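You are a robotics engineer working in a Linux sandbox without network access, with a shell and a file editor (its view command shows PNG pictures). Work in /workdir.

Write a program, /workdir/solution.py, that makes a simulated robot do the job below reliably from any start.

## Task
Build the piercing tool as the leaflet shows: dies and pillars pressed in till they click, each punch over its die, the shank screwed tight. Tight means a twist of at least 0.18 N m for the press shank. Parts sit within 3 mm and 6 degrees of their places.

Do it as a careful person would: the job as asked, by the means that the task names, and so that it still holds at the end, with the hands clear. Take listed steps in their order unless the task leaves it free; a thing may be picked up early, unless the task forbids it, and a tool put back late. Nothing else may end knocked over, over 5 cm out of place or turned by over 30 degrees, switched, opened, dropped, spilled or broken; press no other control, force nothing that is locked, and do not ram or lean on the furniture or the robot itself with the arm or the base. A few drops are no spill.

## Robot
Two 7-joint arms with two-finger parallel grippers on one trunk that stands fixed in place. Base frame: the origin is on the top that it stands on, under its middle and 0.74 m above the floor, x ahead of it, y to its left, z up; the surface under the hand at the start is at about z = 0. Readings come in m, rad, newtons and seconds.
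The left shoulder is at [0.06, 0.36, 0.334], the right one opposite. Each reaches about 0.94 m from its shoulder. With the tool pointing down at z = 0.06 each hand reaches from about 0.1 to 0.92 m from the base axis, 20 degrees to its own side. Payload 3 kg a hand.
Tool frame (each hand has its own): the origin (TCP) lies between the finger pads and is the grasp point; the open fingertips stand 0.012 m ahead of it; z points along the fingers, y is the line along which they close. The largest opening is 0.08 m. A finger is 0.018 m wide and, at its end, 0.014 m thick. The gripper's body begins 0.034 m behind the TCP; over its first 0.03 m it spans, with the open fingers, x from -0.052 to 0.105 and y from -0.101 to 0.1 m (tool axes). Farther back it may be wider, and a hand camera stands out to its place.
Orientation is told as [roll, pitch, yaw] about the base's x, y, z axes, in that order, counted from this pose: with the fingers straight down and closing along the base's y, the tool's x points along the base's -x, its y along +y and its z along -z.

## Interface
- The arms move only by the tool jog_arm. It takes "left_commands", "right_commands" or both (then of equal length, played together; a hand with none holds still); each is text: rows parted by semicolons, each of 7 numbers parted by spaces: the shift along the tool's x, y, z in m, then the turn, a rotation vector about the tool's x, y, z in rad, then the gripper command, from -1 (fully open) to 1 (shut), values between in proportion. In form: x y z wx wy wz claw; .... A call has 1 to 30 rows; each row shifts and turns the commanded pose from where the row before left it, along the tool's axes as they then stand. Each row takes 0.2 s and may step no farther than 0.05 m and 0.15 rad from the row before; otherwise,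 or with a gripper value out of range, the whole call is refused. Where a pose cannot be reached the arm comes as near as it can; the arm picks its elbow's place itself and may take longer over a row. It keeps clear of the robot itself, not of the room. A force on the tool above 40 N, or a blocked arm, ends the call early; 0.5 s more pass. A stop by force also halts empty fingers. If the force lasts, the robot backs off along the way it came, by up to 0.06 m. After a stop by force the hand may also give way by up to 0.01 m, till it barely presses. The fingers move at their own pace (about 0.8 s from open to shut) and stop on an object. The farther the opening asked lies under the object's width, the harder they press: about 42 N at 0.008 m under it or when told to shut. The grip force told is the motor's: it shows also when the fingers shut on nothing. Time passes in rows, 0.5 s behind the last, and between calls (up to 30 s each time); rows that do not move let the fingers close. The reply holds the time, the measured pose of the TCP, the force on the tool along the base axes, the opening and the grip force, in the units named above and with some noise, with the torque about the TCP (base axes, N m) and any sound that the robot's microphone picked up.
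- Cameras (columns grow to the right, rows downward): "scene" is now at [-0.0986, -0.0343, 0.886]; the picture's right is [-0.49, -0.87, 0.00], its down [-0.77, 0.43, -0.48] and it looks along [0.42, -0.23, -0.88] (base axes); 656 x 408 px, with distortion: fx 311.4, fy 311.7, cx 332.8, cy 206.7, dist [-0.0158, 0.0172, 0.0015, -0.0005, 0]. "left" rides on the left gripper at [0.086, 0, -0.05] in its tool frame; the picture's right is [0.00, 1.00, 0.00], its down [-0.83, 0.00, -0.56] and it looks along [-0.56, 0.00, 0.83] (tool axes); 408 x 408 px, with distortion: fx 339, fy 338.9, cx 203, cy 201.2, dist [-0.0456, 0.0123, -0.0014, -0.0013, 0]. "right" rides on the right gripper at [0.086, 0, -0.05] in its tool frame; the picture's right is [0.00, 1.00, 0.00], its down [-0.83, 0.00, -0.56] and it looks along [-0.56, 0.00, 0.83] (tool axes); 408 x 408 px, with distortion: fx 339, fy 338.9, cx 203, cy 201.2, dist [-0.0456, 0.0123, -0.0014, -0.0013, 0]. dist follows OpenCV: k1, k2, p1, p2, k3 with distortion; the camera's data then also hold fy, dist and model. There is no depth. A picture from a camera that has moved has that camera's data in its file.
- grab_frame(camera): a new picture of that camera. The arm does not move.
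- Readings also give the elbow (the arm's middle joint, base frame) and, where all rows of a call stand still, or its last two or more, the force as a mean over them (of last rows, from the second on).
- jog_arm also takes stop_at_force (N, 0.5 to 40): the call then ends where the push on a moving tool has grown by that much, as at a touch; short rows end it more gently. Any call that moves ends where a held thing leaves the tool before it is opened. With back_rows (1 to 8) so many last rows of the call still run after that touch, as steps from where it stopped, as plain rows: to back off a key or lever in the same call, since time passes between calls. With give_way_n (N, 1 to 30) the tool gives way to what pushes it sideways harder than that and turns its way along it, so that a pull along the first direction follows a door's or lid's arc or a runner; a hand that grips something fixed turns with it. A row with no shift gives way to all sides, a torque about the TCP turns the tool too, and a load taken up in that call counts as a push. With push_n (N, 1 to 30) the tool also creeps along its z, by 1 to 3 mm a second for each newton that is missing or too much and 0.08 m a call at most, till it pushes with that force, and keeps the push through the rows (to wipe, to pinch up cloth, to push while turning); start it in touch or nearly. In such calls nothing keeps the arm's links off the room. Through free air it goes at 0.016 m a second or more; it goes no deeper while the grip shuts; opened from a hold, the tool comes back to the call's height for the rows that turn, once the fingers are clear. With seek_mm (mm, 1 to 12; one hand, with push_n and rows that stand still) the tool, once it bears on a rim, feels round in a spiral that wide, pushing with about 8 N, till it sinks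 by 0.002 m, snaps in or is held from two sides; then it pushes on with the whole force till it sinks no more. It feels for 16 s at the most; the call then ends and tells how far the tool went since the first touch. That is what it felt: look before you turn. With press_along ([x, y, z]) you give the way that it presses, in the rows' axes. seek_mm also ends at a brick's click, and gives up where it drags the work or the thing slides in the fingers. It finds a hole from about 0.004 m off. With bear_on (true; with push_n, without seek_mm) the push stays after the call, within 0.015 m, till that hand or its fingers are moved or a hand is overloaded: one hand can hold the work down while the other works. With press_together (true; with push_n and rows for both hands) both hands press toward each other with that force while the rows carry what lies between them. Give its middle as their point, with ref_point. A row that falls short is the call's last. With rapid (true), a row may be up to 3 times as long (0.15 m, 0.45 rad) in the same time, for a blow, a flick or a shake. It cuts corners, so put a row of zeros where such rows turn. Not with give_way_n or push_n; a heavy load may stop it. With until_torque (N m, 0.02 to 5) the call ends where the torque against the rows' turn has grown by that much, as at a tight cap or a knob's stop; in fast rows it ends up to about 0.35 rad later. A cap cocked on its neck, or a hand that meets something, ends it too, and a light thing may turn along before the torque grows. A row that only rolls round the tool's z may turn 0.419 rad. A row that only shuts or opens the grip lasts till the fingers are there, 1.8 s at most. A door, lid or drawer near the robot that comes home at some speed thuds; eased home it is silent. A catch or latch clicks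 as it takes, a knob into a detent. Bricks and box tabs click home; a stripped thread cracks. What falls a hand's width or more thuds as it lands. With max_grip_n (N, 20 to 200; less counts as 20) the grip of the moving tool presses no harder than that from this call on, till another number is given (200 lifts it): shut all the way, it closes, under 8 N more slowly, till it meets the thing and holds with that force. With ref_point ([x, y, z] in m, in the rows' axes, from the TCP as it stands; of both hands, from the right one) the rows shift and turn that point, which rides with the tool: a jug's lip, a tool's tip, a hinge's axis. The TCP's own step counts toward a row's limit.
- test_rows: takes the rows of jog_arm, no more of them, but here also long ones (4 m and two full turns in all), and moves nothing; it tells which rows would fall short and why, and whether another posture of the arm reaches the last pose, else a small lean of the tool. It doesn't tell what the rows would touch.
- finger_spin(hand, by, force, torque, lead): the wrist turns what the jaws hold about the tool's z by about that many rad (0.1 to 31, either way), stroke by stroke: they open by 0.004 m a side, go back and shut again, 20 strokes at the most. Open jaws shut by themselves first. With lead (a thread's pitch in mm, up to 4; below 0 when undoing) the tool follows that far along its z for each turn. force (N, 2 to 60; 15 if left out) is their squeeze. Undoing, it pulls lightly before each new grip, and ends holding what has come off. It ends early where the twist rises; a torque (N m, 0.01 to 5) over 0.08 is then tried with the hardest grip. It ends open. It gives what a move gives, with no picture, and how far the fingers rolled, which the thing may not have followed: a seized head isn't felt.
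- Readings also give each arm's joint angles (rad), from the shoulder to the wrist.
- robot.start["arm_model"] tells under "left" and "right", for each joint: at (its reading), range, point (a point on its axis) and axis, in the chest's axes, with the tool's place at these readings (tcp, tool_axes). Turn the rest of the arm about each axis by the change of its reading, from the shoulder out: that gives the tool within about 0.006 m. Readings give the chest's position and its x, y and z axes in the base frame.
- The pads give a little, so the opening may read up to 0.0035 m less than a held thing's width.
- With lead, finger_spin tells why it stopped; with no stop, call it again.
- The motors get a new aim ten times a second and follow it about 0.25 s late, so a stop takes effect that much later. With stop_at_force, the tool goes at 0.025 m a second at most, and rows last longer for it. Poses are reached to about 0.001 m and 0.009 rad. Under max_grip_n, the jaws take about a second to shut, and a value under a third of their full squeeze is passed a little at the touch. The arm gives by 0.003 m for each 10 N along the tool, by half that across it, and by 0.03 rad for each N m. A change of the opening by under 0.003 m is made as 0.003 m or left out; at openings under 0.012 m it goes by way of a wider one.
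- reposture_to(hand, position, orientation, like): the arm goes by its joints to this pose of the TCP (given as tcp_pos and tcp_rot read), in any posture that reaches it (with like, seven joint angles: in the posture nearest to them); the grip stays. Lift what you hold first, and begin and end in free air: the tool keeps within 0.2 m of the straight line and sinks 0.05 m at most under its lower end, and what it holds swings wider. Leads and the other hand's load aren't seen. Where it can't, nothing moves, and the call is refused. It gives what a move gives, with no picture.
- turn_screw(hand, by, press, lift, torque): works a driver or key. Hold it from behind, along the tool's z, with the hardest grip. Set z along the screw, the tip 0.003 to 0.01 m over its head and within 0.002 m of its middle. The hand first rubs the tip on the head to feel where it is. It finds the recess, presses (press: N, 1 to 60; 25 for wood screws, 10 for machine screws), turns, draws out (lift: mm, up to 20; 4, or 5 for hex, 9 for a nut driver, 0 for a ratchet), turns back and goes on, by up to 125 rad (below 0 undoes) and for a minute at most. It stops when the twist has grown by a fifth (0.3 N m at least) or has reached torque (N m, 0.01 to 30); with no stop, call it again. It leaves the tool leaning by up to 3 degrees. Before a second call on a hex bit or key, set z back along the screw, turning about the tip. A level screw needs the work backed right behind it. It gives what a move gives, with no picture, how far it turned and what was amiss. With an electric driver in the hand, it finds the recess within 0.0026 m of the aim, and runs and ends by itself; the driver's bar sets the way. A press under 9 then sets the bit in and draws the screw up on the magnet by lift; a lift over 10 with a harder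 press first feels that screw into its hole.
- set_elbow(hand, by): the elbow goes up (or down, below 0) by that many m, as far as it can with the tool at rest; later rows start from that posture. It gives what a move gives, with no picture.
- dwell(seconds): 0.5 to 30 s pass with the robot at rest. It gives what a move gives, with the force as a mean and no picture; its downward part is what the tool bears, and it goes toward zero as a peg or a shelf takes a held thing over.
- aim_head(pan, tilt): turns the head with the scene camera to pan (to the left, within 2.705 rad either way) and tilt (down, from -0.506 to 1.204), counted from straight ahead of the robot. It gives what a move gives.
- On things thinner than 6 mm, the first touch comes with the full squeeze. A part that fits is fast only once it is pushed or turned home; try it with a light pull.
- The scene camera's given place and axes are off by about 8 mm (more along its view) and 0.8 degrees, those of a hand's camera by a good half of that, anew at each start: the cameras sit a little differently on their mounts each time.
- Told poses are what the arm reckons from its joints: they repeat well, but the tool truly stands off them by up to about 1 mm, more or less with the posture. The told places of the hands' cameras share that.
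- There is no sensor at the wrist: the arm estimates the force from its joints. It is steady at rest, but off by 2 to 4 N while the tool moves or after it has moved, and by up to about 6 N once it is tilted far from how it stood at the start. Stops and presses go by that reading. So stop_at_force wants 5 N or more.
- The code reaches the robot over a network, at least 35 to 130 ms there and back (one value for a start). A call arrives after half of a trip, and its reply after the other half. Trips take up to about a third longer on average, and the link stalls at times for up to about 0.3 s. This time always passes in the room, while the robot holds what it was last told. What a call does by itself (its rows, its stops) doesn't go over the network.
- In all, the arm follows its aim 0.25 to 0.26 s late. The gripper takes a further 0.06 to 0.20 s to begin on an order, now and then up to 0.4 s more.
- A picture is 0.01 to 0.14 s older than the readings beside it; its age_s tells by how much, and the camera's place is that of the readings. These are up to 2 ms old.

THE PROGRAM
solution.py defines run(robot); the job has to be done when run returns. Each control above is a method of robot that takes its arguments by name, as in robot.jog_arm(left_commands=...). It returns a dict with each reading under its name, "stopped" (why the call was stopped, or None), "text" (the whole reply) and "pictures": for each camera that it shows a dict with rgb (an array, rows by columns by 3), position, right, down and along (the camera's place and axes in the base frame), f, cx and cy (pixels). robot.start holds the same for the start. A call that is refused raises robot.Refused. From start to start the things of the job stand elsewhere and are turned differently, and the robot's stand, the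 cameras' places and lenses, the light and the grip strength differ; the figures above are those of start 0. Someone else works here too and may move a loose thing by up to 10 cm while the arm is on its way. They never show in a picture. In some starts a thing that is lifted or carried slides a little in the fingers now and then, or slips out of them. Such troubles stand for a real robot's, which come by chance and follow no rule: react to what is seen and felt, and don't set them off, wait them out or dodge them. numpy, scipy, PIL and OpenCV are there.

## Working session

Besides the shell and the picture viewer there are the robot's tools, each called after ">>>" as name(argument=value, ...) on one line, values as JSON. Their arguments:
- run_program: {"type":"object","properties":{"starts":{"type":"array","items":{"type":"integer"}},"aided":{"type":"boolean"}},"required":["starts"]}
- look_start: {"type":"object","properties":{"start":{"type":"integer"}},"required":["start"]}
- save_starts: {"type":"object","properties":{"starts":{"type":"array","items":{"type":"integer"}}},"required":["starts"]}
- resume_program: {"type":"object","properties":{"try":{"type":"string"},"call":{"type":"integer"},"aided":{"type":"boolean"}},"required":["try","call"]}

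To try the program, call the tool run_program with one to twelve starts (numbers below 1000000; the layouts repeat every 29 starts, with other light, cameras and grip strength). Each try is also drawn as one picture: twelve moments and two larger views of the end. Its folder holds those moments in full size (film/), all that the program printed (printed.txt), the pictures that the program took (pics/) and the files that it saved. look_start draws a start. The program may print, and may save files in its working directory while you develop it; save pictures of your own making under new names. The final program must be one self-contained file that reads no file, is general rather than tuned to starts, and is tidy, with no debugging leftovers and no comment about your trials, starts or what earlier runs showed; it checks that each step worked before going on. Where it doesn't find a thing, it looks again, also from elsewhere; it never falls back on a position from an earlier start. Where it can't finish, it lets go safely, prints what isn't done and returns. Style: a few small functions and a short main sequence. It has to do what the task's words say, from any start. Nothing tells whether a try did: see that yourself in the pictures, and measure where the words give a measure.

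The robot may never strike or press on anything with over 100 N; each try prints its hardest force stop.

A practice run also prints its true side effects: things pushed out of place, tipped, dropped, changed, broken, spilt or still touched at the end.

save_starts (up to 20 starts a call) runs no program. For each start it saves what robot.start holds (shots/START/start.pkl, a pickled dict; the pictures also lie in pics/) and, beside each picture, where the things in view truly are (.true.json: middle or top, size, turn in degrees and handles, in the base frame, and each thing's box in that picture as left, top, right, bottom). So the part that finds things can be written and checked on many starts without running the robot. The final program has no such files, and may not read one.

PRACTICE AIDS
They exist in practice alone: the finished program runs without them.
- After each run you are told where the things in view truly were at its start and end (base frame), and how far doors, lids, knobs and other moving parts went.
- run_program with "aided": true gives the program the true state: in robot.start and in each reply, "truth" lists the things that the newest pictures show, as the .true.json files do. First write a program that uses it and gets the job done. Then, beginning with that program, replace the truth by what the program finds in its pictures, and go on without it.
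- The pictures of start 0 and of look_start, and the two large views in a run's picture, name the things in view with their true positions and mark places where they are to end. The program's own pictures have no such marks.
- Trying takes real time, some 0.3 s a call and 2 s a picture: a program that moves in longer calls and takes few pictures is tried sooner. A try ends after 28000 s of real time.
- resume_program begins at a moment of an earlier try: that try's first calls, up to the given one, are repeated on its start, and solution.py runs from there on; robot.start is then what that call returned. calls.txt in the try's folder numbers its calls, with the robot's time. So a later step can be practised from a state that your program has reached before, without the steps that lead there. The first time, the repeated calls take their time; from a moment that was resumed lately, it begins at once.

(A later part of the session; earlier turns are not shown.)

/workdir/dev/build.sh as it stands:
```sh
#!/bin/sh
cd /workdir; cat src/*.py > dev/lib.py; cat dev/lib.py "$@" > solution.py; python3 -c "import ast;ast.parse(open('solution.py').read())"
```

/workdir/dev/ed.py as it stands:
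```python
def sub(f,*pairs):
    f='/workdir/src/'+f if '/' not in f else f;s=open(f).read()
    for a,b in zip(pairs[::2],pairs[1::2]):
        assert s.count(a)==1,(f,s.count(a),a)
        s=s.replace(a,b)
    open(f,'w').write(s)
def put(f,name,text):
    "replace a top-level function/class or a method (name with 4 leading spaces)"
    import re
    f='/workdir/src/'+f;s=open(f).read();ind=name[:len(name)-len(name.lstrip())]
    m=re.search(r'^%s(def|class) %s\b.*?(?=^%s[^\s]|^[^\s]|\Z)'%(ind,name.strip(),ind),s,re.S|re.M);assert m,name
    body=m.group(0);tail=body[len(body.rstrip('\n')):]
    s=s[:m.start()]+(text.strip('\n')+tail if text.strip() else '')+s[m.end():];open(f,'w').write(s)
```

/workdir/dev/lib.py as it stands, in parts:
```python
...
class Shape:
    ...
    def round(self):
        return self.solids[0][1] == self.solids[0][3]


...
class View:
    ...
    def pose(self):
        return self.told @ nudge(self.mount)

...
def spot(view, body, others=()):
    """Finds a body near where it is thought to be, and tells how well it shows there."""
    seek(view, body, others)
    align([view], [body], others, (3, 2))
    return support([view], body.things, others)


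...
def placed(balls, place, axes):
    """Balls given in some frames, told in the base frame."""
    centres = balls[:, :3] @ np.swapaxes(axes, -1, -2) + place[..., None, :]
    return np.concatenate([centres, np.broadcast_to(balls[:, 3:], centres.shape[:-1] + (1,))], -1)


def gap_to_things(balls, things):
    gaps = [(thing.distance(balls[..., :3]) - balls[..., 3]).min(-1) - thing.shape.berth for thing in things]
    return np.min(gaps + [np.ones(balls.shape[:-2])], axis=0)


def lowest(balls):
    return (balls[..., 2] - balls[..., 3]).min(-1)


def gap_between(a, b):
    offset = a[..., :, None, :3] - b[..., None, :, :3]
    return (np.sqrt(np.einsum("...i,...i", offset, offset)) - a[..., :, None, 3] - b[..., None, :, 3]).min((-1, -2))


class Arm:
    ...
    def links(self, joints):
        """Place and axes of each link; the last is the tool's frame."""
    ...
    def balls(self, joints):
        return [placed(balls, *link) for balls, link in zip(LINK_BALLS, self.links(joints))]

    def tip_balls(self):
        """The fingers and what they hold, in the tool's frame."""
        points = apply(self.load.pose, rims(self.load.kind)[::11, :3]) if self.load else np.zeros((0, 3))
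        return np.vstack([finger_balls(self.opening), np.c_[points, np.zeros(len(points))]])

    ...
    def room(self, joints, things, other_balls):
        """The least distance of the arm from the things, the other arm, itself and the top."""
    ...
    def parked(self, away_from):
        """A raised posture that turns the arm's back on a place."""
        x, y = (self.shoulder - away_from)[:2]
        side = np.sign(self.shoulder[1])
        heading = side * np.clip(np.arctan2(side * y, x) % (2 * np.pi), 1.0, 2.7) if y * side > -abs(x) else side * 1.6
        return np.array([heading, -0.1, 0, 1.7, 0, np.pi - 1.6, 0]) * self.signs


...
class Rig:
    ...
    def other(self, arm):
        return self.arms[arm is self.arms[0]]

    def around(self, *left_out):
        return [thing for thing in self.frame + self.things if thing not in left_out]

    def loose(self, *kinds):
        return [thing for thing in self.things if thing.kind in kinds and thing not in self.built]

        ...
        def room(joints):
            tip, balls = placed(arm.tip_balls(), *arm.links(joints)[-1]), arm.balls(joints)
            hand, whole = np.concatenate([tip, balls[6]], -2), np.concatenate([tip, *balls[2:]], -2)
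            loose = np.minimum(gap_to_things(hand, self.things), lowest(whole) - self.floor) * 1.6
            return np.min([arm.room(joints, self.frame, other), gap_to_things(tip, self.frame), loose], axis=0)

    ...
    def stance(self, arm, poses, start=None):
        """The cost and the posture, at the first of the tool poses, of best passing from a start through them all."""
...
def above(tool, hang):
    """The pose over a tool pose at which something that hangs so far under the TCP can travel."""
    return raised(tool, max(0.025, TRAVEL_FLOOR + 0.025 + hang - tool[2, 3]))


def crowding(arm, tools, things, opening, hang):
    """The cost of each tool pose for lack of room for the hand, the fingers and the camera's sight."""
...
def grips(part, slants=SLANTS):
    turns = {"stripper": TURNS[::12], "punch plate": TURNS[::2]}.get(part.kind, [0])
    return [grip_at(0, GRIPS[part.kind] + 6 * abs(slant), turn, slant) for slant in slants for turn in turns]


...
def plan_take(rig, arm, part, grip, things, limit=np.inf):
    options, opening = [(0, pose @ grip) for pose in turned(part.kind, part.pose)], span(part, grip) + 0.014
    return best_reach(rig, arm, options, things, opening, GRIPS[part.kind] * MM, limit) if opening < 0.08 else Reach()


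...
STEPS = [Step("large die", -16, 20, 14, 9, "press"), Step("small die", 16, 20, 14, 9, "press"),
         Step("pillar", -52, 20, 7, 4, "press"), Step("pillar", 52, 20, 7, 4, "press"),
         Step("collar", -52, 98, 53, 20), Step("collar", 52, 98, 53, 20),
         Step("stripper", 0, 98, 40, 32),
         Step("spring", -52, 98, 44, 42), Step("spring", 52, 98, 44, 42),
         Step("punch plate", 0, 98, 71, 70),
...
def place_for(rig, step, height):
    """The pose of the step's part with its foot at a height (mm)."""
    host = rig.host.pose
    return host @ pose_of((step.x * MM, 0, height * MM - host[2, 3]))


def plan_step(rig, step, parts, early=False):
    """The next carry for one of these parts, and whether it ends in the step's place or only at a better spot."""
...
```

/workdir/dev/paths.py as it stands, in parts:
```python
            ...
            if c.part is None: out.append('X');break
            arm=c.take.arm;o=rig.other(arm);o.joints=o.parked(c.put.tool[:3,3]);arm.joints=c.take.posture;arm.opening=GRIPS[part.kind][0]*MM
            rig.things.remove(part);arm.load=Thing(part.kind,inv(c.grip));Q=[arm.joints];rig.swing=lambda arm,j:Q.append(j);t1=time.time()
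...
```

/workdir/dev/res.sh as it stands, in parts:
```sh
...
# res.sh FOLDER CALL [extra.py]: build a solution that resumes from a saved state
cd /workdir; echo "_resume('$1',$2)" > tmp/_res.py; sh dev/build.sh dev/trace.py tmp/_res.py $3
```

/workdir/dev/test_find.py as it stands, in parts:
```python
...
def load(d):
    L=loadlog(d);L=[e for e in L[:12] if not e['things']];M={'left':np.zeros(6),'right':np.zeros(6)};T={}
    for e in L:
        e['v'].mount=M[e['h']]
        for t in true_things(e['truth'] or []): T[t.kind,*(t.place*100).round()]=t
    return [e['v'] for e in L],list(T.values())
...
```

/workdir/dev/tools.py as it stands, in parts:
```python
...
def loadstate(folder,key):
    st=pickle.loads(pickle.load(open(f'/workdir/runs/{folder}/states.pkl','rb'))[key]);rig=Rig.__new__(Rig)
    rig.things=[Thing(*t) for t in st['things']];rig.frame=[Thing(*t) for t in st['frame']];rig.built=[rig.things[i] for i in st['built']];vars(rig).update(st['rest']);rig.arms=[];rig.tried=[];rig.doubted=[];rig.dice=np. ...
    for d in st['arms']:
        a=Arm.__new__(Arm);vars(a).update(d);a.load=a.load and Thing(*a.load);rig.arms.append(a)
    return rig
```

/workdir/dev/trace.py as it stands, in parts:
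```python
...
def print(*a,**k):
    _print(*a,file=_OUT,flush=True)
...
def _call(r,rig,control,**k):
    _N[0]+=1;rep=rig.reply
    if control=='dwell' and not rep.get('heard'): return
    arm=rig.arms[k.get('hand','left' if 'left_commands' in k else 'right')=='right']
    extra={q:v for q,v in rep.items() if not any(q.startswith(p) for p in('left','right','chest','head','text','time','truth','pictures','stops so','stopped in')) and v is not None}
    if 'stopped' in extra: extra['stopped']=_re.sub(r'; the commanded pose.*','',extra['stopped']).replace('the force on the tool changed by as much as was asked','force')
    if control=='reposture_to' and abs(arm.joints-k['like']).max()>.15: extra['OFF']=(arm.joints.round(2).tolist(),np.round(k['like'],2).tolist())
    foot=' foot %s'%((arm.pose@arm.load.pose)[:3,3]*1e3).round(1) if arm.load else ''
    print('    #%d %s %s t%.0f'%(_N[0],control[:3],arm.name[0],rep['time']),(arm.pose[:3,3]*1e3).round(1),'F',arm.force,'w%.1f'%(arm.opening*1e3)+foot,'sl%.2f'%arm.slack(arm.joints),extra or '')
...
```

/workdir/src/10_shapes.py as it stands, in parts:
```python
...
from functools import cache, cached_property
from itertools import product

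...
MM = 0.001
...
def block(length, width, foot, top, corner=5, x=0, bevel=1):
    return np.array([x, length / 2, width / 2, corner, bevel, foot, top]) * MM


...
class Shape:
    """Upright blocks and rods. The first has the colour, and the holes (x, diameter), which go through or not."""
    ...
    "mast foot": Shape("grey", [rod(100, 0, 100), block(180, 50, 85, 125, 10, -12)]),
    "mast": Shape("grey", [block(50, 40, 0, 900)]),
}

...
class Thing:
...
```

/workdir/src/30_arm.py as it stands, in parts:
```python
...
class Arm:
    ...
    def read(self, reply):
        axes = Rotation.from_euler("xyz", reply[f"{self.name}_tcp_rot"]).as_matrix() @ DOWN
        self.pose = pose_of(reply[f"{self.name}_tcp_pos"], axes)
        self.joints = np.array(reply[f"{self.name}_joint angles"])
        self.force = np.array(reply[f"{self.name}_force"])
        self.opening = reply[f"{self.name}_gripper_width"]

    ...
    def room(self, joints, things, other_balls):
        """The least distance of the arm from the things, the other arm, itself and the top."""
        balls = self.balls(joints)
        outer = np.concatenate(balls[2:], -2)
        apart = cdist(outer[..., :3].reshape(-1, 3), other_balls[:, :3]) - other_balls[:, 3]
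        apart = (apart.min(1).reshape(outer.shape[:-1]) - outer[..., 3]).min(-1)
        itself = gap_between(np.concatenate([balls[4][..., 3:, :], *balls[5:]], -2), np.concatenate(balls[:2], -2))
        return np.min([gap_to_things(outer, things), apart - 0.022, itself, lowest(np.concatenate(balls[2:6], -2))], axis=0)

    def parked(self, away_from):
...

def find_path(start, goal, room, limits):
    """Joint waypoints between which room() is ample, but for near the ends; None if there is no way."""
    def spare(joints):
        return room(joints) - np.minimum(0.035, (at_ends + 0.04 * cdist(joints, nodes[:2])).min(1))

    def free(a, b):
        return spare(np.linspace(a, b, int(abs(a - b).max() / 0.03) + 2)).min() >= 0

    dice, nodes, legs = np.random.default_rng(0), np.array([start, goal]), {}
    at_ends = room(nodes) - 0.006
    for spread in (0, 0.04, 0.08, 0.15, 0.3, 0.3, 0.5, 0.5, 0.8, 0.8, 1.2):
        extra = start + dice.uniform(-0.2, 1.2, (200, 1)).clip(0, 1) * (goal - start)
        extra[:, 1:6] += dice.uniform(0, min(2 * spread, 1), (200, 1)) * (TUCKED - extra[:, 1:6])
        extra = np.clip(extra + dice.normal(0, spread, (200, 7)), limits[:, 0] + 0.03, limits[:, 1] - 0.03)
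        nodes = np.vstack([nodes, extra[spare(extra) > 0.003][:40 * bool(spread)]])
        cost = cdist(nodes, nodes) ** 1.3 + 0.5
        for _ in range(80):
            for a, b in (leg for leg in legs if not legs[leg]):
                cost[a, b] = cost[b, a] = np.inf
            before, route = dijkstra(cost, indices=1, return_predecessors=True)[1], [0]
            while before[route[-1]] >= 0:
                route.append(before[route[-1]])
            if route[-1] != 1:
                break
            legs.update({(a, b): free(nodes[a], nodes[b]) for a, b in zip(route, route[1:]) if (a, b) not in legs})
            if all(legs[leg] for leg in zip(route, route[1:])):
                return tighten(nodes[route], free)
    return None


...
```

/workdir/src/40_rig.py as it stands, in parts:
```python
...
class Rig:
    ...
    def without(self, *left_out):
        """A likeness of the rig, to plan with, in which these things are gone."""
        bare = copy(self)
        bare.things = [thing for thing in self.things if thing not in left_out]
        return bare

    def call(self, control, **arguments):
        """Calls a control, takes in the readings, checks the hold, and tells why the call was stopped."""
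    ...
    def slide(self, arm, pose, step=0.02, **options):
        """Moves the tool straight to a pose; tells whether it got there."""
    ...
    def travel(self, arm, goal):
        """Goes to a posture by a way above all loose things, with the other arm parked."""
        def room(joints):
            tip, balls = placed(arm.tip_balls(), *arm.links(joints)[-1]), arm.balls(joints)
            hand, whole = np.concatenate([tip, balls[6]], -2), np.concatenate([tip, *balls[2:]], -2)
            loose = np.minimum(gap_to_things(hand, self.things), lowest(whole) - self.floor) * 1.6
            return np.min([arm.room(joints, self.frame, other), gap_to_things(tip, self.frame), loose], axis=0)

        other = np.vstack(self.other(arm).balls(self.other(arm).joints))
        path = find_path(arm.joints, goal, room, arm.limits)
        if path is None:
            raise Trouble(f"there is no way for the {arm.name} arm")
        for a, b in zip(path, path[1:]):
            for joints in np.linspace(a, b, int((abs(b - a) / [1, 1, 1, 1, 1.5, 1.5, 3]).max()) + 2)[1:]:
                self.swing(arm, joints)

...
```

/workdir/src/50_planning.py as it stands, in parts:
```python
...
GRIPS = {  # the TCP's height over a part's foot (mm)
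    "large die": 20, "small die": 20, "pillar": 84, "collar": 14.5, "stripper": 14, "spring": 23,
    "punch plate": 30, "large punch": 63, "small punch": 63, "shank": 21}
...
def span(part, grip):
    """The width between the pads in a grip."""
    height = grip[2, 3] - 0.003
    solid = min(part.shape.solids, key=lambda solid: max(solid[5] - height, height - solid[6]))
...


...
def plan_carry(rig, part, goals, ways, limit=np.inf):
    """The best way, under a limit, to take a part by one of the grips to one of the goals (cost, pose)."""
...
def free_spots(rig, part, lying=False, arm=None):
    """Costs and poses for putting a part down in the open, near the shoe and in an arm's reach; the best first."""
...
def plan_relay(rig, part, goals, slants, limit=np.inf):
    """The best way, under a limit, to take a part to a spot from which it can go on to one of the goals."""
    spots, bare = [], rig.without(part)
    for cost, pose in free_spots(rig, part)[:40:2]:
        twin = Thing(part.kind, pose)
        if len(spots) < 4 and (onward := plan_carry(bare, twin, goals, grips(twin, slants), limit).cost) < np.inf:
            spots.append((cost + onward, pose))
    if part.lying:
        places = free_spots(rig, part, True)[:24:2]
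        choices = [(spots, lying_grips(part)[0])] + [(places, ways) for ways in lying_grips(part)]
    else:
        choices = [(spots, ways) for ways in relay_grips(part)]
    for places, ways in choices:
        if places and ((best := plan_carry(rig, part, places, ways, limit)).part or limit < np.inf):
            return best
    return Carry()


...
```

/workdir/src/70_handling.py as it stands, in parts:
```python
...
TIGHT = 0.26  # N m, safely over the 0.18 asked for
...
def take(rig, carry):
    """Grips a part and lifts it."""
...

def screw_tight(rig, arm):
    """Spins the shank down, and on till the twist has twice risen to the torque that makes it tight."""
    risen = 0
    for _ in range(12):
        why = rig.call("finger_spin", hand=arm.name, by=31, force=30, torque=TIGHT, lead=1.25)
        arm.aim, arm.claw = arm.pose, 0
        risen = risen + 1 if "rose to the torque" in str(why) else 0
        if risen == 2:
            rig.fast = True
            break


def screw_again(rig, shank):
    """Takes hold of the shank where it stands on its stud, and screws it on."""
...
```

```bash
cd /workdir; cat > tmp/e3.py <<'E'
import sys; sys.path[:0]=['/workdir/dev']
from tools import *
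S=pickle.load(open('runs/031_start25/states.pkl','rb'))
for key in S:
    if str(key)[0]!='T': continue
    rig=loadstate('031_start25',key);k=rig.last[1];a=rig.arms[k.get('hand','left' if 'left_commands' in k else 'right')=='right']
    o=rig.other(a);ob=np.vstack(o.balls(o.joints))
    def d(q):
        b=a.balls(q);return 'self %s base %d other %d frame %d'%([min(round(float(gap_between(b[i][3*(i==4):],b[j]))*1e3) for j in (0,1)) for i in (4,5,6)],gap_to_things(np.vstack(b[2:]),[t for t in rig.frame if t.kind=='arm base'])*1e3,gap_between(np.vstack(b[2:]),ob)*1e3,gap_to_things(np.vstack(b[2:]),[t for t in rig.frame if 'mast' in t.kind])*1e3)
    print(key,rig.last[0][:3],a.name[0],a.joints.round(2),d(a.joints),'->',d(np.array(k['like'])) if 'like' in k else '')
E
python3 tmp/e3.py
```

```text
T104 rep l [ 0.96  0.93  0.41  1.23 -0.08  1.   -1.47] self [435, 438, 510] base 97 other 121 frame 158 -> self [442, 443, 509] base 61 other 53 frame 103
T156 rep l [ 0.93  1.09  0.57  1.02 -0.01  1.15 -1.65] self [444, 447, 509] base 69 other 90 frame 156 -> self [444, 447, 511] base 45 other 63 frame 117
T157 rep l [ 0.93  1.12  0.68  1.02 -0.39  1.17 -1.57] self [448, 447, 509] base 46 other 64 frame 153 -> self [447, 447, 510] base 34 other 49 frame 133
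T158 rep l [ 0.86  1.23  0.9   1.   -0.7   1.24 -1.49] self [452, 448, 506] base 34 other 50 frame 172 -> self [446, 447, 510] base 29 other 37 frame 114
T159 rep l [ 0.81  1.34  1.13  0.98 -0.99  1.35 -1.43] self [455, 449, 502] base 30 other 37 frame 188 -> self [450, 447, 505] base -15 other -3 frame 123
T160 jog l [ 0.78  1.48  1.37  0.97 -1.26  1.47 -1.4 ] self [456, 449, 496] base 19 other 28 frame 188 -> 
T163 rep l [ 0.97  1.06  0.59  1.   -0.53  1.23 -2.  ] self [450, 448, 517] base 79 other 68 frame 145 -> self [448, 447, 523] base 54 other 41 frame 119
T164 rep l [ 0.86  1.2   0.92  0.99 -0.87  1.32 -1.96] self [454, 448, 515] base 54 other 41 frame 171 -> self [452, 448, 518] base 33 other 24 frame 148
T165 jog l [ 0.77  1.56  1.57  0.96 -1.54  1.61 -1.89] self [457, 449, 501] base 37 other 27 frame 171 -> 
T229 rep l [ 0.56 -0.28  0.45  2.5  -0.36  1.33 -2.3 ] self [262, 246, 247] base 282 other 265 frame 215 -> self [330, 313, 306] base 98 other 74 frame 35
T230 rep l [ 0.76  0.05  0.63  2.32 -0.45  1.36 -2.8 ] self [304, 287, 290] base 183 other 98 frame 99 -> self [330, 313, 306] base 98 other 74 frame 35
T231 rep l [ 0.68  0.22  0.9   2.23 -0.51  1.38 -3.04] self [315, 298, 303] base 90 other 67 frame 46 -> self [330, 313, 306] base 98 other 74 frame 35
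T232 rep l [ 0.64  0.31  1.04  2.18 -0.53  1.39 -3.16] self [322, 305, 305] base 79 other 67 frame 33 -> self [330, 313, 306] base 98 other 74 frame 35
T242 rep l [ 0.48  0.62  1.36  2.11 -0.73  1.52 -3.14] self [336, 316, 303] base 98 other 71 frame 36 -> self [280, 261, 229] base 246 other 121 frame 144
T391 rep r [ 1.17  0.39 -1.44  2.55  1.54  0.38 -0.23] self [216, 185, 239] base 279 other 462 frame 251 -> self [177, 87, 119] base 146 other 588 frame 331
T393 rep r [ 1.04 -0.19 -1.06  2.67  2.35 -0.32  0.04] self [175, 86, 118] base 145 other 591 frame 332 -> self [101, 10, 28] base 45 other 605 frame 309
T591 jog r [ 0.96 -0.23 -0.93  2.87  2.7  -0.45 -0.04] self [107, 16, 36] base 44 other 595 frame 307 -> 
T593 rep r [ 0.94 -0.14 -0.98  2.73  2.3  -0.26 -0.05] self [164, 75, 110] base 121 other 578 frame 324 -> self [200, 167, 207] base 229 other 532 frame 296
T618 rep r [ 1.76  0.46 -2.09  2.76 -2.36 -0.29  1.25] self [94, 57, 87] base 111 other 428 frame 207 -> self [76, 10, 24] base 35 other 471 frame 236
T619 rep r [ 1.78  0.39 -2.15  2.83 -2.46 -0.4   1.46] self [85, 36, 54] base 74 other 452 frame 223 -> self [76, 10, 24] base 35 other 471 frame 236
T673 jog r [ 1.75  0.1  -2.06  2.86 -2.87 -0.36  2.09] self [95, 13, 42] base 19 other 534 frame 284 -> 
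T697 rep r [ 1.25 -0.55 -1.49  2.6  -1.69  0.64 -2.23] self [97, 167, 232] base 205 other 694 frame 398 -> self [153, 107, 114] base 170 other 486 frame 246
T699 rep r [ 1.63  0.31 -2.07  2.6  -2.45 -0.42 -1.66] self [148, 107, 114] base 170 other 484 frame 244 -> self [72, 9, 24] base 44 other 468 frame 233
T700 rep r [ 1.66  0.36 -2.09  2.76 -2.43 -0.48 -1.64] self [99, 57, 65] base 102 other 467 frame 233 -> self [72, 9, 24] base 44 other 468 frame 233
T701 jog r [ 2.    0.24 -2.33  2.84 -2.76 -0.46 -1.2 ] self [113, 32, 36] base 56 other 498 frame 255 -> 
T702 rep r [ 1.77  0.16 -2.02  2.62 -2.31 -0.22 -1.2 ] self [129, 101, 147] base 208 other 512 frame 273 -> self [150, 218, 274] base 250 other 684 frame 391
T704 rep r [ 1.02 -0.98 -1.56  2.62 -1.4   1.06 -1.14] self [93, 163, 199] base 206 other 730 frame 435 -> self [75, 143, 171] base 192 other 736 frame 443
T720 rep r [-0.74 -0.15  0.32  2.76 -1.27 -0.01  1.33] self [104, 176, 228] base 166 other 543 frame 278 -> self [77, 83, 125] base 122 other 508 frame 256
T782 jog r [-1.44 -0.09  1.11  2.86 -2.83 -0.33  2.03] self [89, 8, 43] base 15 other 541 frame 287 -> 
T808 rep r [-1.66 -0.04  1.06  2.66 -1.64  0.11 -2.12] self [92, 149, 204] base 181 other 575 frame 298 -> self [78, 44, 73] base 108 other 463 frame 229
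T992 jog r [-1.3  -0.25  0.96  2.88 -2.67 -0.45 -1.24] self [88, 13, 32] base 45 other 492 frame 252 -> 
T993 rep r [-1.26 -0.29  0.9   2.88 -2.66 -0.49 -1.26] self [90, 15, 27] base 49 other 481 frame 244 -> self [104, 175, 231] base 182 other 537 frame 276
T994 rep r [-1.1  -0.21  0.73  2.78 -2.02 -0.23 -1.56] self [91, 86, 131] base 173 other 512 frame 262 -> self [104, 175, 231] base 182 other 537 frame 276
T1017 rep r [-0.86 -0.13  0.47  2.74 -1.25  0.    1.03] self [102, 173, 229] base 173 other 542 frame 281 -> self [75, 10, 25] base 35 other 472 frame 236
T1195 jog r [-1.45 -0.29  1.02  2.9  -2.56 -0.47  1.69] self [73, 10, 31] base 30 other 489 frame 247 -> 
T1196 rep r [-1.41 -0.33  0.97  2.9  -2.54 -0.52  1.68] self [76, 11, 25] base 37 other 475 frame 237 -> self [98, 170, 224] base 173 other 541 frame 279
T1219 rep r [-1.4  -0.08  0.97  2.59 -1.25  0.07 -2.52] self [117, 186, 251] base 214 other 555 frame 290 -> self [80, 96, 143] base 175 other 515 frame 263
T1377 rep l [ 1.08  0.97 -0.08  1.07 -0.01  0.99  0.48] self [442, 445, 541] base 238 other 254 frame 154 -> self [446, 449, 522] base 168 other 175 frame 134
T1392 rep l [1.13 0.92 0.07 1.02 0.   1.29 0.36] self [444, 447, 500] base 141 other 118 frame 128 -> self [436, 443, 518] base 31 other 25 frame 116
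T1393 rep l [1.14 0.94 0.16 1.08 0.17 1.14 0.96] self [439, 445, 519] base 75 other 69 frame 119 -> self [436, 443, 518] base 31 other 25 frame 116
T1394 rep l [1.12 0.97 0.27 1.12 0.26 1.02 1.42] self [436, 443, 516] base 51 other 30 frame 116 -> self [437, 443, 516] base 51 other 29 frame 116
T1513 rep l [ 0.87  0.69  0.22  1.45 -0.16  1.02  0.08] self [422, 422, 491] base 203 other 210 frame 195 -> self [444, 446, 507] base 94 other 58 frame 103
T1514 rep l [ 1.01  0.8   0.24  1.26 -0.19  1.1  -0.87] self [435, 436, 512] base 142 other 150 frame 155 -> self [444, 446, 507] base 94 other 58 frame 103
T1515 rep l [ 1.08  0.86  0.25  1.16 -0.21  1.14 -1.34] self [440, 441, 501] base 128 other 110 frame 132 -> self [444, 446, 507] base 94 other 58 frame 103
T1516 rep l [ 1.12  0.88  0.26  1.12 -0.22  1.16 -1.58] self [443, 443, 502] base 110 other 84 frame 121 -> self [444, 446, 507] base 94 other 58 frame 103
T1571 rep l [ 1.06  0.4   0.06  2.05 -0.03  0.7  -1.48] self [353, 355, 433] base 170 other 203 frame 169 -> self [443, 446, 510] base 56 other 38 frame 77
T1572 rep l [ 1.15  0.68  0.1   1.56 -0.07  0.91 -1.52] self [410, 412, 484] base 104 other 122 frame 131 -> self [443, 446, 510] base 56 other 38 frame 77
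T1573 rep l [ 1.19  0.82  0.12  1.32 -0.1   1.01 -1.54] self [430, 432, 500] base 80 other 80 frame 111 -> self [443, 446, 510] base 56 other 38 frame 77
T1611 rep l [ 0.44  0.55  0.12  1.25 -0.14  1.23 -1.55] self [435, 436, 482] base 291 other 459 frame 302 -> self [444, 446, 522] base 55 other 37 frame 89
T1612 rep l [ 0.82  0.76  0.16  1.16 -0.16  1.18 -1.8 ] self [440, 441, 499] base 270 other 324 frame 212 -> self [444, 446, 522] base 55 other 37 frame 89
T1613 rep l [ 1.01  0.86  0.19  1.12 -0.18  1.15 -1.93] self [442, 444, 509] base 205 other 195 frame 156 -> self [444, 446, 522] base 55 other 37 frame 89
T1636 rep l [ 1.17  0.84  0.13  1.26 -0.11  1.08 -0.7 ] self [434, 436, 523] base 63 other 80 frame 116 -> self [439, 441, 520] base 50 other 64 frame 101
T1637 rep l [ 1.12  0.92  0.27  1.15 -0.24  1.12 -0.83] self [441, 442, 521] base 51 other 64 frame 118 -> self [444, 446, 518] base 38 other 37 frame 86
T1667 rep l [ 0.63  0.55 -0.18  1.25  0.11  1.23  1.28] self [431, 437, 484] base 291 other 436 frame 283 -> self [440, 446, 511] base 38 other 37 frame 47
T1668 rep l [ 1.03  0.76 -0.18  1.15  0.14  1.18  1.5 ] self [437, 442, 496] base 270 other 294 frame 181 -> self [440, 446, 511] base 38 other 37 frame 47
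T1669 rep l [ 1.23  0.86 -0.18  1.11  0.16  1.15  1.6 ] self [438, 444, 503] base 178 other 154 frame 120 -> self [440, 446, 511] base 38 other 37 frame 47
```

```bash
cd /workdir; grep -h -E "#(157[4-9]|1617|1640|167[2-5]) " runs/031_start25/trace.txt | sed -e 's/  */ /g' | cut -c1-520; grep -h " fin " runs/03[01]_start{2,11,6}/trace.txt 2>/dev/null | sed -e 's/  */ /g' | cut -c1-260; cat runs/031_start25/printed.txt | tail -5
```

```text
 #1574 jog l t3113 [ 244.8 -392.3 146.1] F [ 1.3 0.1 -0.2] w24.3 foot [ 244.7 -392.3 125.9] sl0.47 
 #1577 jog l t3117 [ 245.7 -393. 130.4] F [ 1. 0.4 -1.3] w24.3 foot [ 245.6 -393. 110.2] sl0.46 
 #1578 jog l t3119 [ 244.9 -392.9 121.3] F [ 0.1 1. -3.4] w24.3 foot [ 244.7 -392.9 101.1] sl0.46 
 #1579 fin l t3131 [ 244.4 -393. 121. ] F [-3.2 -1.1 0.9] w24.6 foot [ 244.3 -393. 100.8] sl0.48 {'stopped': 'the arm was blocked (upper arm on the other arm)', 'the left forearm leant on something, up to 36 N': '', 'hardest press of base, trunk or arm so far': '35 N', 'fingers rolled': 1.92, 'strokes': 2}
 #1617 fin l t3280 [ 244.7 -393.5 121.4] F [0.8 2.3 0.5] w24.9 sl0.31 {'stopped': 'the arm has no room for the strokes', 'the right upper arm leant on something, up to 14 N': '', 'hardest press of base, trunk or arm so far': '43 N', 'fingers rolled': 4.695, 'strokes': 7}
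 #1640 fin l t3377 [ 244.2 -392.8 117. ] F [ 1.1 1.6 -0.2] w24.3 sl0.48 {'stopped': 'the arm has no room for the strokes', 'hardest press of base, trunk or arm so far': '43 N', 'fingers rolled': 6.126, 'strokes': 7}
 #1672 jog l t3455 [ 244.5 -392.2 119. ] F [1.3 1.5 1.6] w39.3 sl-0.00 {'hardest press of base, trunk or arm so far': '43 N'}
 #1673 fin l t3520 [ 244.5 -392.4 115.3] F [0.7 1.2 0.5] w38.7 sl0.05 {'the right upper arm leant on something, up to 14 N': '', 'hardest press of base, trunk or arm so far': '43 N', 'fingers rolled': 10.804, 'strokes': 8}
 #1674 fin l t3566 [ 244.7 -393.5 114.7] F [0.4 1. 0.7] w38.4 sl0.34 {'stopped': 'the twist at the wrist rose to the torque asked for', 'hardest press of base, trunk or arm so far': '43 N', 'fingers rolled': 3.299, 'strokes': 5}
 #1675 fin l t3586 [ 245.4 -393.2 114.3] F [0.5 0.9 0.7] w38.4 sl0.40 {'stopped': 'the twist at the wrist rose to the torque asked for', 'hardest press of base, trunk or arm so far': '43 N', 'fingers rolled': 0.017, 'strokes': 2}
 #550 fin r t1028 [269.6 282.3 118.1] F [-1.2 -0.8 0. ] w38.7 foot [269.5 282.1 97.3] sl0.02 {'fingers rolled': 19.548, 'strokes': 7}
 #551 fin r t1065 [270. 282.6 117. ] F [ 0.2 -0.5 0.2] w39.5 foot [269.9 282.5 96.2] sl0.93 {'stopped': 'the twist at the wrist rose to the torque asked for', 'fingers rolled': 5.69, 'strokes': 4}
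 #552 fin r t1077 [270.1 282.4 116.8] F [ 0.6 -0.6 0.5] w38.5 foot [270. 282.4 96. ] sl0.87 {'stopped': 'the twist at the wrist rose to the torque asked for', 'fingers rolled': 0.035, 'strokes': 2}
 #551 fin r t1093 [ 285.4 -500.2 118.5] F [-1. 0.7 -0.2] w38.3 foot [ 286. -500.3 98. ] sl0.00 {'fingers rolled': 7.348, 'strokes': 9}
 #552 fin r t1155 [ 285. -499.9 117. ] F [-1.3 -1.3 -2. ] w38.3 foot [ 285.7 -500. 96.5] sl0.00 {'fingers rolled': 15.359, 'strokes': 6}
 #553 fin r t1193 [ 284.9 -499.3 115.9] F [-0.6 0.4 0.4] w38.3 foot [ 285.3 -499.1 95.4] sl0.06 {'stopped': 'the twist at the wrist rose to the torque asked for', 'fingers rolled': 5.986, 'strokes': 4}
 #554 fin r t1206 [ 285.5 -499.6 115.9] F [-2.5 -0.6 -1.2] w38.6 foot [ 285.8 -499.3 95.4] sl0.02 {'stopped': 'the twist at the wrist rose to the torque asked for', 'fingers rolled': 0.035, 'strokes': 2}
 #546 fin l t1144 [ 332.5 -231.8 119.3] F [ 0. -2. 0.7] w38.7 foot [ 332.6 -231.8 97.5] sl0.26 {'fingers rolled': 19.897, 'strokes': 7}
 #547 fin l t1179 [ 331.5 -232.7 119.7] F [-1.2 -0.1 0.9] w38.7 foot [ 331.6 -232.7 97.9] sl1.02 {'stopped': 'the twist at the wrist rose to the torque asked for', 'fingers rolled': 5.445, 'strokes': 4}
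 #548 fin l t1191 [ 331.1 -232.6 119.7] F [-1.3 -0.2 1.3] w38.7 foot [ 331.3 -232.6 97.9] sl1.02 {'stopped': 'the twist at the wrist rose to the torque asked for', 'fingers rolled': 0.035, 'strokes': 2}
```

```bash
cd /workdir; cat > tmp/e4.py <<'E'
import sys; sys.path[:0]=['/workdir/dev']
from tools import *
rig=loadstate('031_start25',356)
step=STEPS[6];part=rig.loose('stripper')[0];things=rig.around(part)
for arm in rig.arms:
  for grip in grips(part):
    for extra in (0,20,30,40,50):
        goal=place_for(rig,step,step.release+extra);tool=goal@grip
        cr=crowding(arm,np.array([tool]),things,0.048,0.014)[0]
        c,q=rig.stance(arm,[above(tool,.014),tool])
        if q is not None and c<np.inf and cr<np.inf:
            b=arm.balls(q);o=rig.other(arm);ob=np.vstack(o.balls(o.parked(tool[:3,3])))
            print(arm.name,'slant %.2f'%np.arcsin(tool[2,0]),'x',tool[:2,0].round(1),extra,'crowd %.1f st %.1f'%(cr,c),q.round(2),'self',round(float(gap_between(b[5],np.vstack(b[:2])))*1e3),'other',round(float(gap_between(np.vstack(b[2:]),ob))*1e3))
for arm in rig.arms:
  print(arm.name,[ (round(float(np.arcsin((part.pose@g)[2,0])),2),round(float(plan_take(rig,arm,part,g,things).cost),1)) for g in grips(part)])
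E
python3 tmp/e4.py
```

```text
left slant 0.00 x [0.9 0.5] 0 crowd 3.7 st 3.3 [ 1.23  0.96  0.16  1.09 -0.14  1.1  -1.25] self 445 other 47
left slant 0.00 x [0.9 0.5] 20 crowd 0.0 st 3.1 [ 1.23  0.96  0.16  1.09 -0.14  1.1  -1.25] self 445 other 47
left slant 0.00 x [0.9 0.5] 30 crowd 0.0 st 3.0 [ 1.23  0.96  0.16  1.09 -0.14  1.1  -1.25] self 445 other 47
left slant 0.00 x [0.9 0.5] 40 crowd 0.0 st 3.0 [ 1.23  0.96  0.16  1.09 -0.14  1.1  -1.25] self 445 other 47
left slant 0.00 x [0.9 0.5] 50 crowd 0.0 st 3.0 [ 1.23  0.96  0.16  1.09 -0.14  1.1  -1.25] self 445 other 47
left slant 0.00 x [-0.9 -0.5] 0 crowd 3.7 st 5.1 [ 1.55  0.99 -0.37  1.08  0.34  1.12  1.69] self 445 other 47
left slant 0.00 x [-0.9 -0.5] 20 crowd 0.1 st 5.1 [ 1.55  0.99 -0.37  1.08  0.34  1.12  1.69] self 445 other 47
left slant 0.00 x [-0.9 -0.5] 30 crowd 0.1 st 5.1 [ 1.55  0.99 -0.37  1.08  0.34  1.12  1.69] self 445 other 47
left slant 0.00 x [-0.9 -0.5] 40 crowd 0.0 st 4.8 [ 1.55  0.99 -0.37  1.08  0.34  1.12  1.69] self 445 other 47
left slant 0.00 x [-0.9 -0.5] 50 crowd 0.0 st 4.3 [ 1.55  0.99 -0.37  1.08  0.34  1.12  1.69] self 445 other 47
left slant 0.25 x [-0.8 -0.5] 20 crowd 0.2 st 3.5 [1.19 0.92 0.14 1.19 0.16 0.99 1.69] self 440 other 62
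left slant 0.25 x [-0.8 -0.5] 30 crowd 0.0 st 3.1 [1.19 0.92 0.14 1.19 0.16 0.99 1.69] self 440 other 62
left slant 0.25 x [-0.8 -0.5] 40 crowd 0.0 st 2.6 [1.19 0.92 0.14 1.19 0.16 0.99 1.69] self 440 other 62
left slant 0.25 x [-0.8 -0.5] 50 crowd 0.0 st 2.1 [1.19 0.92 0.14 1.19 0.16 0.99 1.69] self 440 other 62
left slant -0.25 x [0.8 0.5] 0 crowd 1.0 st 1.3 [ 1.07  0.94  0.33  1.19 -0.02  0.98 -1.37] self 440 other 85
left slant -0.25 x [0.8 0.5] 20 crowd 1.0 st 1.3 [ 1.07  0.94  0.33  1.19 -0.02  0.98 -1.37] self 440 other 85
left slant -0.25 x [0.8 0.5] 30 crowd 0.0 st 1.3 [ 1.07  0.94  0.33  1.19 -0.02  0.98 -1.37] self 440 other 85
left slant -0.25 x [0.8 0.5] 40 crowd 0.0 st 1.3 [ 1.07  0.94  0.33  1.19 -0.02  0.98 -1.37] self 440 other 85
left slant -0.25 x [0.8 0.5] 50 crowd 0.0 st 1.2 [ 1.07  0.94  0.33  1.19 -0.02  0.98 -1.37] self 440 other 85
left slant 0.50 x [-0.8 -0.4] 30 crowd 0.6 st 1.3 [0.98 0.95 0.39 1.25 0.23 0.93 1.57] self 437 other 70
left slant 0.50 x [-0.8 -0.4] 40 crowd 0.0 st 1.0 [0.98 0.95 0.39 1.25 0.23 0.93 1.57] self 437 other 70
left slant 0.50 x [-0.8 -0.4] 50 crowd 0.0 st 1.0 [0.98 0.95 0.39 1.25 0.23 0.93 1.57] self 437 other 70
left slant -0.50 x [0.8 0.4] 0 crowd 3.9 st 0.6 [ 0.95  0.96  0.43  1.25  0.18  0.92 -1.55] self 437 other 99
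left slant -0.50 x [0.8 0.4] 20 crowd 1.0 st 0.6 [ 0.95  0.96  0.43  1.25  0.18  0.92 -1.55] self 437 other 99
left slant -0.50 x [0.8 0.4] 30 crowd 0.0 st 0.6 [ 0.95  0.96  0.43  1.25  0.18  0.92 -1.55] self 437 other 99
left slant -0.50 x [0.8 0.4] 40 crowd 0.0 st 0.6 [ 0.95  0.96  0.43  1.25  0.18  0.92 -1.55] self 437 other 99
left slant -0.50 x [0.8 0.4] 50 crowd 0.0 st 0.6 [ 0.95  0.96  0.43  1.25  0.18  0.92 -1.55] self 437 other 99
left slant 0.75 x [-0.6 -0.4] 40 crowd 1.2 st 0.4 [0.86 1.   0.5  1.26 0.42 0.93 1.39] self 436 other 84
left slant 0.75 x [-0.6 -0.4] 50 crowd 0.0 st 0.4 [0.86 1.   0.5  1.26 0.42 0.93 1.39] self 436 other 84
left slant 1.00 x [-0.5 -0.3] 50 crowd 2.5 st 0.3 [0.71 1.11 0.69 1.24 0.49 0.96 1.27] self 437 other 104
right slant 0.00 x [0.9 0.5] 20 crowd 0.0 st 7.2 [-1.35 -0.32  0.96  2.9  -2.57 -0.5  -1.43] self 11 other 473
right slant 0.00 x [0.9 0.5] 30 crowd 0.0 st 5.8 [ 0.85 -0.25 -0.84  2.87  2.73 -0.47 -0.11] self 20 other 596
right slant 0.00 x [-0.9 -0.5] 20 crowd 0.1 st 7.4 [ 1.02 -0.32 -0.96  2.9   2.57 -0.5  -3.05] self 11 other 613
right slant 0.00 x [-0.9 -0.5] 30 crowd 0.1 st 7.2 [ 0.87 -0.26 -0.85  2.88  2.71 -0.47 -3.23] self 18 other 598
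right slant 0.75 x [-0.6 -0.4] 40 crowd 1.2 st 1.5 [ 0.7  -0.29 -0.67  2.92 -0.46  1.23 -0.05] self 103 other 561
right slant 0.75 x [-0.6 -0.4] 50 crowd 0.0 st 1.5 [ 0.7  -0.29 -0.67  2.92 -0.46  1.23 -0.05] self 103 other 561
right slant 1.00 x [-0.5 -0.3] 50 crowd 2.5 st 0.6 [ 1.6  -1.17 -1.66  2.68 -0.91  2.02  0.61] self 144 other 597
left [(0.0, inf), (0.0, inf), (0.25, inf), (0.25, inf), (-0.25, inf), (-0.25, inf), (0.5, inf), (0.5, inf), (-0.5, inf), (-0.5, inf), (0.75, inf), (0.75, 5.0), (1.0, inf), (1.0, 5.4)]
right [(0.0, inf), (0.0, inf), (0.25, inf), (0.25, inf), (-0.25, inf), (-0.25, inf), (0.5, inf), (0.5, inf), (-0.5, inf), (-0.5, inf), (0.75, 2.2), (0.75, 9.0), (1.0, 4.6), (1.0, inf)]
```

```bash
cd /workdir; cat > tmp/e5.py <<'E'
import sys; sys.path[:0]=['/workdir/dev']
from tools import *
for key in ('T464','T476'):
    rig=loadstate('031_start47',key);name,goal=rig.dbg_goal;arm=rig.arms[name=='right'];o=rig.other(arm);other=np.vstack(o.balls(o.joints))
    print(key,name,arm.joints.round(2),goal.round(2),o.joints.round(2),arm.load and arm.load.pose[:3,0].round(2),arm.pose[:3,0].round(2))
    for q in np.linspace(arm.joints,goal,9):
        tip,balls=placed(arm.tip_balls(),*arm.links(q)[-1]),arm.balls(q);hand,whole=np.concatenate([tip,balls[6]],-2),np.concatenate([tip,*balls[2:]],-2)
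        print((arm.links(q)[-1][0]*1e3).round(),'room %.0f tip %.0f things %.0f floor %.0f'%tuple(1e3*np.array([arm.room(q,rig.frame,other),gap_to_things(tip,rig.frame),gap_to_things(hand,rig.things),lowest(whole)-rig.floor])),[(t.kind,round(float(gap_to_things(whole,[t]))*1e3)) for t in rig.frame if gap_to_things(whole,[t])<.06],round(float(gap_between(np.vstack(balls[2:]),other))*1e3))
E
python3 tmp/e5.py
```

```text
T464 right [ 0.64  0.38  0.37  2.01 -0.31  0.73  0.97] [-0.04 -1.2   1.71  2.21  1.34  0.99  0.01] [-1.27 -0.1   0.07  1.7   0.    1.54 -0.01] None [-0.97 -0.23 -0.1 ]
[406. 151. 183.] room 123 tip 151 things 85 floor 71 [] 178
[356. 182. 290.] room 114 tip 252 things 187 floor 175 [] 136
[288. 199. 376.] room 86 tip 266 things 278 floor 259 [] 108
[208. 207. 430.] room 45 tip 278 things 355 floor 312 [] 67
[125. 211. 445.] room -1 tip 237 things 366 floor 327 [('mast', 21)] 21
[ 51. 213. 419.] room -52 tip 189 things 351 floor 302 [('mast', -52)] 37
[ -1. 215. 355.] room -1 tip 164 things 304 floor 239 [('mast', -1)] 61
[-21. 210. 263.] room 7 tip 115 things 213 floor 149 [('mast', 7)] 74
[ -5. 193. 155.] room 13 tip 64 things 107 floor 42 [('mast', 13)] 83
T476 right [ 1.77  0.44 -0.32  2.03 -2.12 -0.42  1.77] [-1.57 -0.1   0.    1.7   0.    1.54  0.  ] [-1.27 -0.11  0.07  1.71  0.01  1.54 -0.01] [-0.88  0.    0.48] [ 0.35 -0.81 -0.48]
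[ -7. 192. 154.] room 50 tip 12 things 123 floor 20 [('mast', 50), ('arm base', 12)] 80
[256. 248. 221.] room 41 tip 107 things 130 floor 71 [] 63
[538. 140. 297.] room 96 tip 86 things 157 floor 138 [] 263
[ 729. -115.  366.] room 48 tip 35 things 368 floor 205 [('far side', 35)] 485
[ 763. -430.  419.] room 107 tip 92 things 622 floor 262 [] 546
[ 645. -702.  454.] room 159 tip 135 things 846 floor 305 [] 590
[ 443. -866.  475.] room 219 tip 228 things 986 floor 336 [] 587
[ 231. -916.  494.] room 273 tip 378 things 1000 floor 344 [] 576
[  60. -885.  521.] room 272 tip 479 things 1000 floor 359 [] 561
```

```bash
cd /workdir/dev && python3 - <<'E'
from ed import *
put('70_handling.py','screw_tight','''
def screw_tight(rig, arm):
    """Spins the shank down in short strokes, which hardly swing the arm, till the twist has twice shown it tight."""
    start, risen = arm.aim, 0
    for _ in range(40):
        why = rig.call("finger_spin", hand=arm.name, by=1.2, force=30, torque=TIGHT, lead=1.25)
        arm.aim, arm.claw = arm.pose, 0
        risen = risen + 1 if "rose to the torque" in str(why) else 0
        if risen == 2 or (why and not risen):
            break
        rig.slide(arm, start)
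    rig.fast = risen == 2
''')
sub('30_arm.py','''        return np.min([gap_to_things(outer, things), apart - 0.022, itself, lowest(np.concatenate(balls[2:6], -2))], axis=0)
''','''        low = lowest(np.concatenate(balls[2:6], -2))
        return np.min([gap_to_things(outer, things), apart - 0.022, itself - 0.014, low], axis=0)
''',
'''def find_path(start, goal, room, limits):''','''def find_path(start, goal, room, limits, dice):''',
'''    dice, nodes, legs = np.random.default_rng(0), np.array([start, goal]), {}
''','''    def scatter(joints, spread):
        return np.clip(joints + dice.normal(0, spread, (200, 7)), limits[:, 0] + 0.03, limits[:, 1] - 0.03)

    nodes, legs = np.array([start, goal]), {}
''',
'''    at_ends = room(nodes) - 0.006
''','''    ends, at_ends = nodes, room(nodes) - 0.006
''',
'''        extra = np.clip(extra + dice.normal(0, spread, (200, 7)), limits[:, 0] + 0.03, limits[:, 1] - 0.03)
        nodes = np.vstack([nodes, extra[spare(extra) > 0.003][:40 * bool(spread)]])
''','''        if spread:
            ends = [near[room(near).argmax()] for near in (scatter(end, 0.05) for end in ends)]  # ways out of nooks
            extra = scatter(extra, spread)
            nodes = np.vstack([nodes, ends, extra[spare(extra) > 0.003][:40]])
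''')
sub('40_rig.py','find_path(arm.joints, goal, room, arm.limits)','find_path(arm.joints, goal, room, arm.limits, self.dice)')
sub('50_planning.py','''    spots, bare = [], rig.without(part)
    for cost, pose in free_spots(rig, part)[:40:2]:
        twin = Thing(part.kind, pose)
        if len(spots) < 4 and (onward := plan_carry(bare, twin, goals, grips(twin, slants), limit).cost) < np.inf:
            spots.append((cost + onward, pose))
''','''    def onward(pose):
        twin = Thing(part.kind, pose)
        return plan_carry(rig.without(part), twin, goals, grips(twin, slants), limit).cost

    spots = []
    for arm in rig.arms:
        rated = ((cost + onward(pose), pose) for cost, pose in free_spots(rig, part, arm=arm)[:30:2])
        spots += islice((spot for spot in rated if spot[0] < np.inf), 4)
''')
sub('10_shapes.py','from itertools import product','from itertools import islice, product')
E
cd ..; python3 - <<'E'
s=open('dev/trace.py').read()
s=s.replace("""    foot=' foot""","""    if control=='finger_spin': extra['q']=arm.joints.round(2).tolist()
    foot=' foot""")
s=s.replace("'stops so','stopped in'))","'stops so','stopped in','hardest'))")
open('dev/trace.py','w').write(s)
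s=open('dev/paths.py').read().replace("arm.opening=GRIPS[part.kind][0]*MM","arm.opening=span(part,c.grip)")
open('dev/paths.py','w').write(s)
E
sh dev/build.sh dev/trace.py; cat > tmp/e6.py <<'E'
import sys; sys.path[:0]=['/workdir/dev']
from tools import *
for key in ('T464','T476'):
  for seed in range(4):
    rig=loadstate('031_start47',key);name,goal=rig.dbg_goal;arm=rig.arms[name=='right'];Q=[];rig.swing=lambda a,j:Q.append(j);rig.dice=np.random.default_rng(seed);t=time.time()
    try: rig.travel(arm,goal);print(key,[(arm.links(q)[-1][0]*1e3).round().tolist() for q in Q],time.time()-t)
    except Trouble as e: print(key,e,time.time()-t)
rig=loadstate('031_start25',356);t=time.time()
c,f=plan_step(rig,STEPS[6],rig.loose('stripper'));print(c.cost,f,c.take.arm.name,c.take.cost,c.goal[:3,3],time.time()-t)
c.part.pose=c.goal;c,f=plan_step(rig,STEPS[6],rig.loose('stripper'));print(c.cost,f,c.take.arm.name,c.take.cost,c.goal[:3,3],np.arcsin(c.put.tool[2,0]),time.time()-t)
E
python3 tmp/e6.py
```

```text
T464 there is no way for the right arm 11.382012367248535
T464 there is no way for the right arm 11.799593210220337
T464 there is no way for the right arm 11.348392009735107
T464 there is no way for the right arm 10.845619440078735
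T476 [[-7.0, 223.0, 224.0], [163.0, 213.0, 219.0], [528.0, 122.0, 330.0], [740.0, -209.0, 428.0], [550.0, -780.0, 495.0], [290.0, -901.0, 503.0], [60.0, -885.0, 521.0]] 14.370047092437744
T476 [[-15.0, 186.0, 198.0], [386.0, 198.0, 263.0], [733.0, -159.0, 427.0], [555.0, -777.0, 448.0], [288.0, -905.0, 481.0], [60.0, -885.0, 521.0]] 4.8455188274383545
T476 [[-42.0, 168.0, 216.0], [466.0, 144.0, 276.0], [731.0, -156.0, 437.0], [541.0, -792.0, 475.0], [281.0, -907.0, 493.0], [60.0, -885.0, 521.0]] 13.184295654296875
T476 [[49.0, 181.0, 201.0], [423.0, 180.0, 296.0], [714.0, -114.0, 397.0], [585.0, -747.0, 467.0], [305.0, -901.0, 489.0], [60.0, -885.0, 521.0]] 5.645235061645508
16.892727274955877 False left 5.022823224845727 [ 0.36 -0.24  0.  ] 12.350245714187622
4.792940277294784 True left 2.025180643678791 [ 0.2444 -0.3903  0.04  ] -0.2499999999999999 12.782008409500122
```

```bash
cd /workdir/dev && python3 - <<'E'
from ed import *
sub('30_arm.py','''        cost = cdist(nodes, nodes) ** 1.3 + 0.5
''','''        cramp = np.maximum(1 - room(nodes) / 0.035, 0)
        cost = cdist(nodes, nodes) ** 1.3 * (1 + 3 * (cramp + cramp[:, None])) + 0.5
''')
E
cd ..; sh dev/build.sh dev/trace.py; sed -i "s/for key in ('T464','T476')/for key in ('T476',)/; /031_start25/,\$d" tmp/e6.py; python3 tmp/e6.py; cd dev; (python3 paths.py 2 6 11 25 > /tmp/pa1.txt & python3 paths.py 0 28 33 47 > /tmp/pa2.txt; wait); cat /tmp/pa1.txt /tmp/pa2.txt
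```

```text
T476 [[-35.0, 192.0, 204.0], [199.0, 213.0, 228.0], [552.0, 101.0, 332.0], [744.0, -228.0, 428.0], [547.0, -784.0, 495.0], [288.0, -902.0, 503.0], [60.0, -885.0, 521.0]] 10.420820713043213
T476 [[-15.0, 186.0, 198.0], [386.0, 198.0, 263.0], [733.0, -159.0, 427.0], [555.0, -777.0, 448.0], [288.0, -905.0, 481.0], [60.0, -885.0, 521.0]] 3.6100974082946777
T476 [[29.0, 209.0, 216.0], [174.0, 218.0, 226.0], [709.0, -119.0, 399.0], [720.0, -526.0, 443.0], [506.0, -822.0, 462.0], [262.0, -911.0, 487.0], [60.0, -885.0, 521.0]] 4.547244071960449
T476 [[31.0, 207.0, 220.0], [313.0, 229.0, 202.0], [691.0, -44.0, 392.0], [749.0, -420.0, 441.0], [597.0, -731.0, 465.0], [313.0, -896.0, 488.0], [60.0, -885.0, 521.0]] 4.539323329925537
2 ['X'] 62s path 2.4s
6 ['X'] 45s path 0.7s
11 ['pillar r h130 a162', 'stripper r h163 a181', 'shank r h179 a217'] 51s path 5.6s
25 ['small die l h313 a48', 'pillar l h168 a157'] 115s path 11.0s
52 height [130. 139. 152. 169. 196.] aside [  9.  23.  48.  81. 171.] low 119.0
0 [] 30s path 0.8s
28 ['stripper l h161 a135', 'spring l h166 a194', 'small punch l h142 a137'] 93s path 7.0s
33 [] 78s path 5.9s
47 ['X', 'NOWAY punch plate right True [-0.18 -1.17  1.68  2.1   1.27  1.28 -0.53] [-1.4  -0.79  2.26  1.71  0.71  0.99  1.93] [-0.006  0.192  0.   ]'] 62s path 24.3s
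52 height [128. 139. 152. 169. 184.] aside [  9.  20.  45.  77. 136.] low 0.0
```

```bash
cd /workdir; cat > tmp/e7.py <<'E'
import sys; sys.path[:0]=['/workdir/dev']
from tools import *
rig=loadstate('031_start47','T464');a=rig.arms[1]
for q in (rig.dbg_goal[1],[-0.18,-1.17,1.68,2.1,1.27,1.28,-0.53],[-1.4,-0.79,2.26,1.71,0.71,0.99,1.93]): print([(p*1e3).round() for p,_ in a.links(np.array(q))][2:])
E
python3 tmp/e7.py
```

```text
[array([  60., -360.,  334.]), array([-235., -266.,  439.]), array([-85.,  82., 334.]), array([-85.,  82., 334.]), array([ -5., 193., 155.])]
[array([  60., -360.,  334.]), array([-215., -227.,  449.]), array([-53., 121., 364.]), array([-53., 121., 364.]), array([ -0., 192., 157.])]
[array([  60., -360.,  334.]), array([ 78., -92., 519.]), array([343., 152., 362.]), array([343., 152., 362.]), array([417., 202., 156.])]
```

```bash
cd /workdir/dev && python3 - <<'E'
from ed import *
sub('10_shapes.py','''    "mast": Shape("grey", [block(50, 40, 0, 900)]),
''','''    "mast": Shape("grey", [block(650, 40, 0, 900, x=-300)]),  # with the room behind it, a dead end for an arm
''')
E
cd ..; sh dev/build.sh dev/trace.py; cd dev; python3 paths.py 47; cd ..
```

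```text
47 ['X'] 52s path 7.7s
14 height [129. 136. 144. 169. 188.] aside [10. 14. 24. 36. 54.] low 122.0
```

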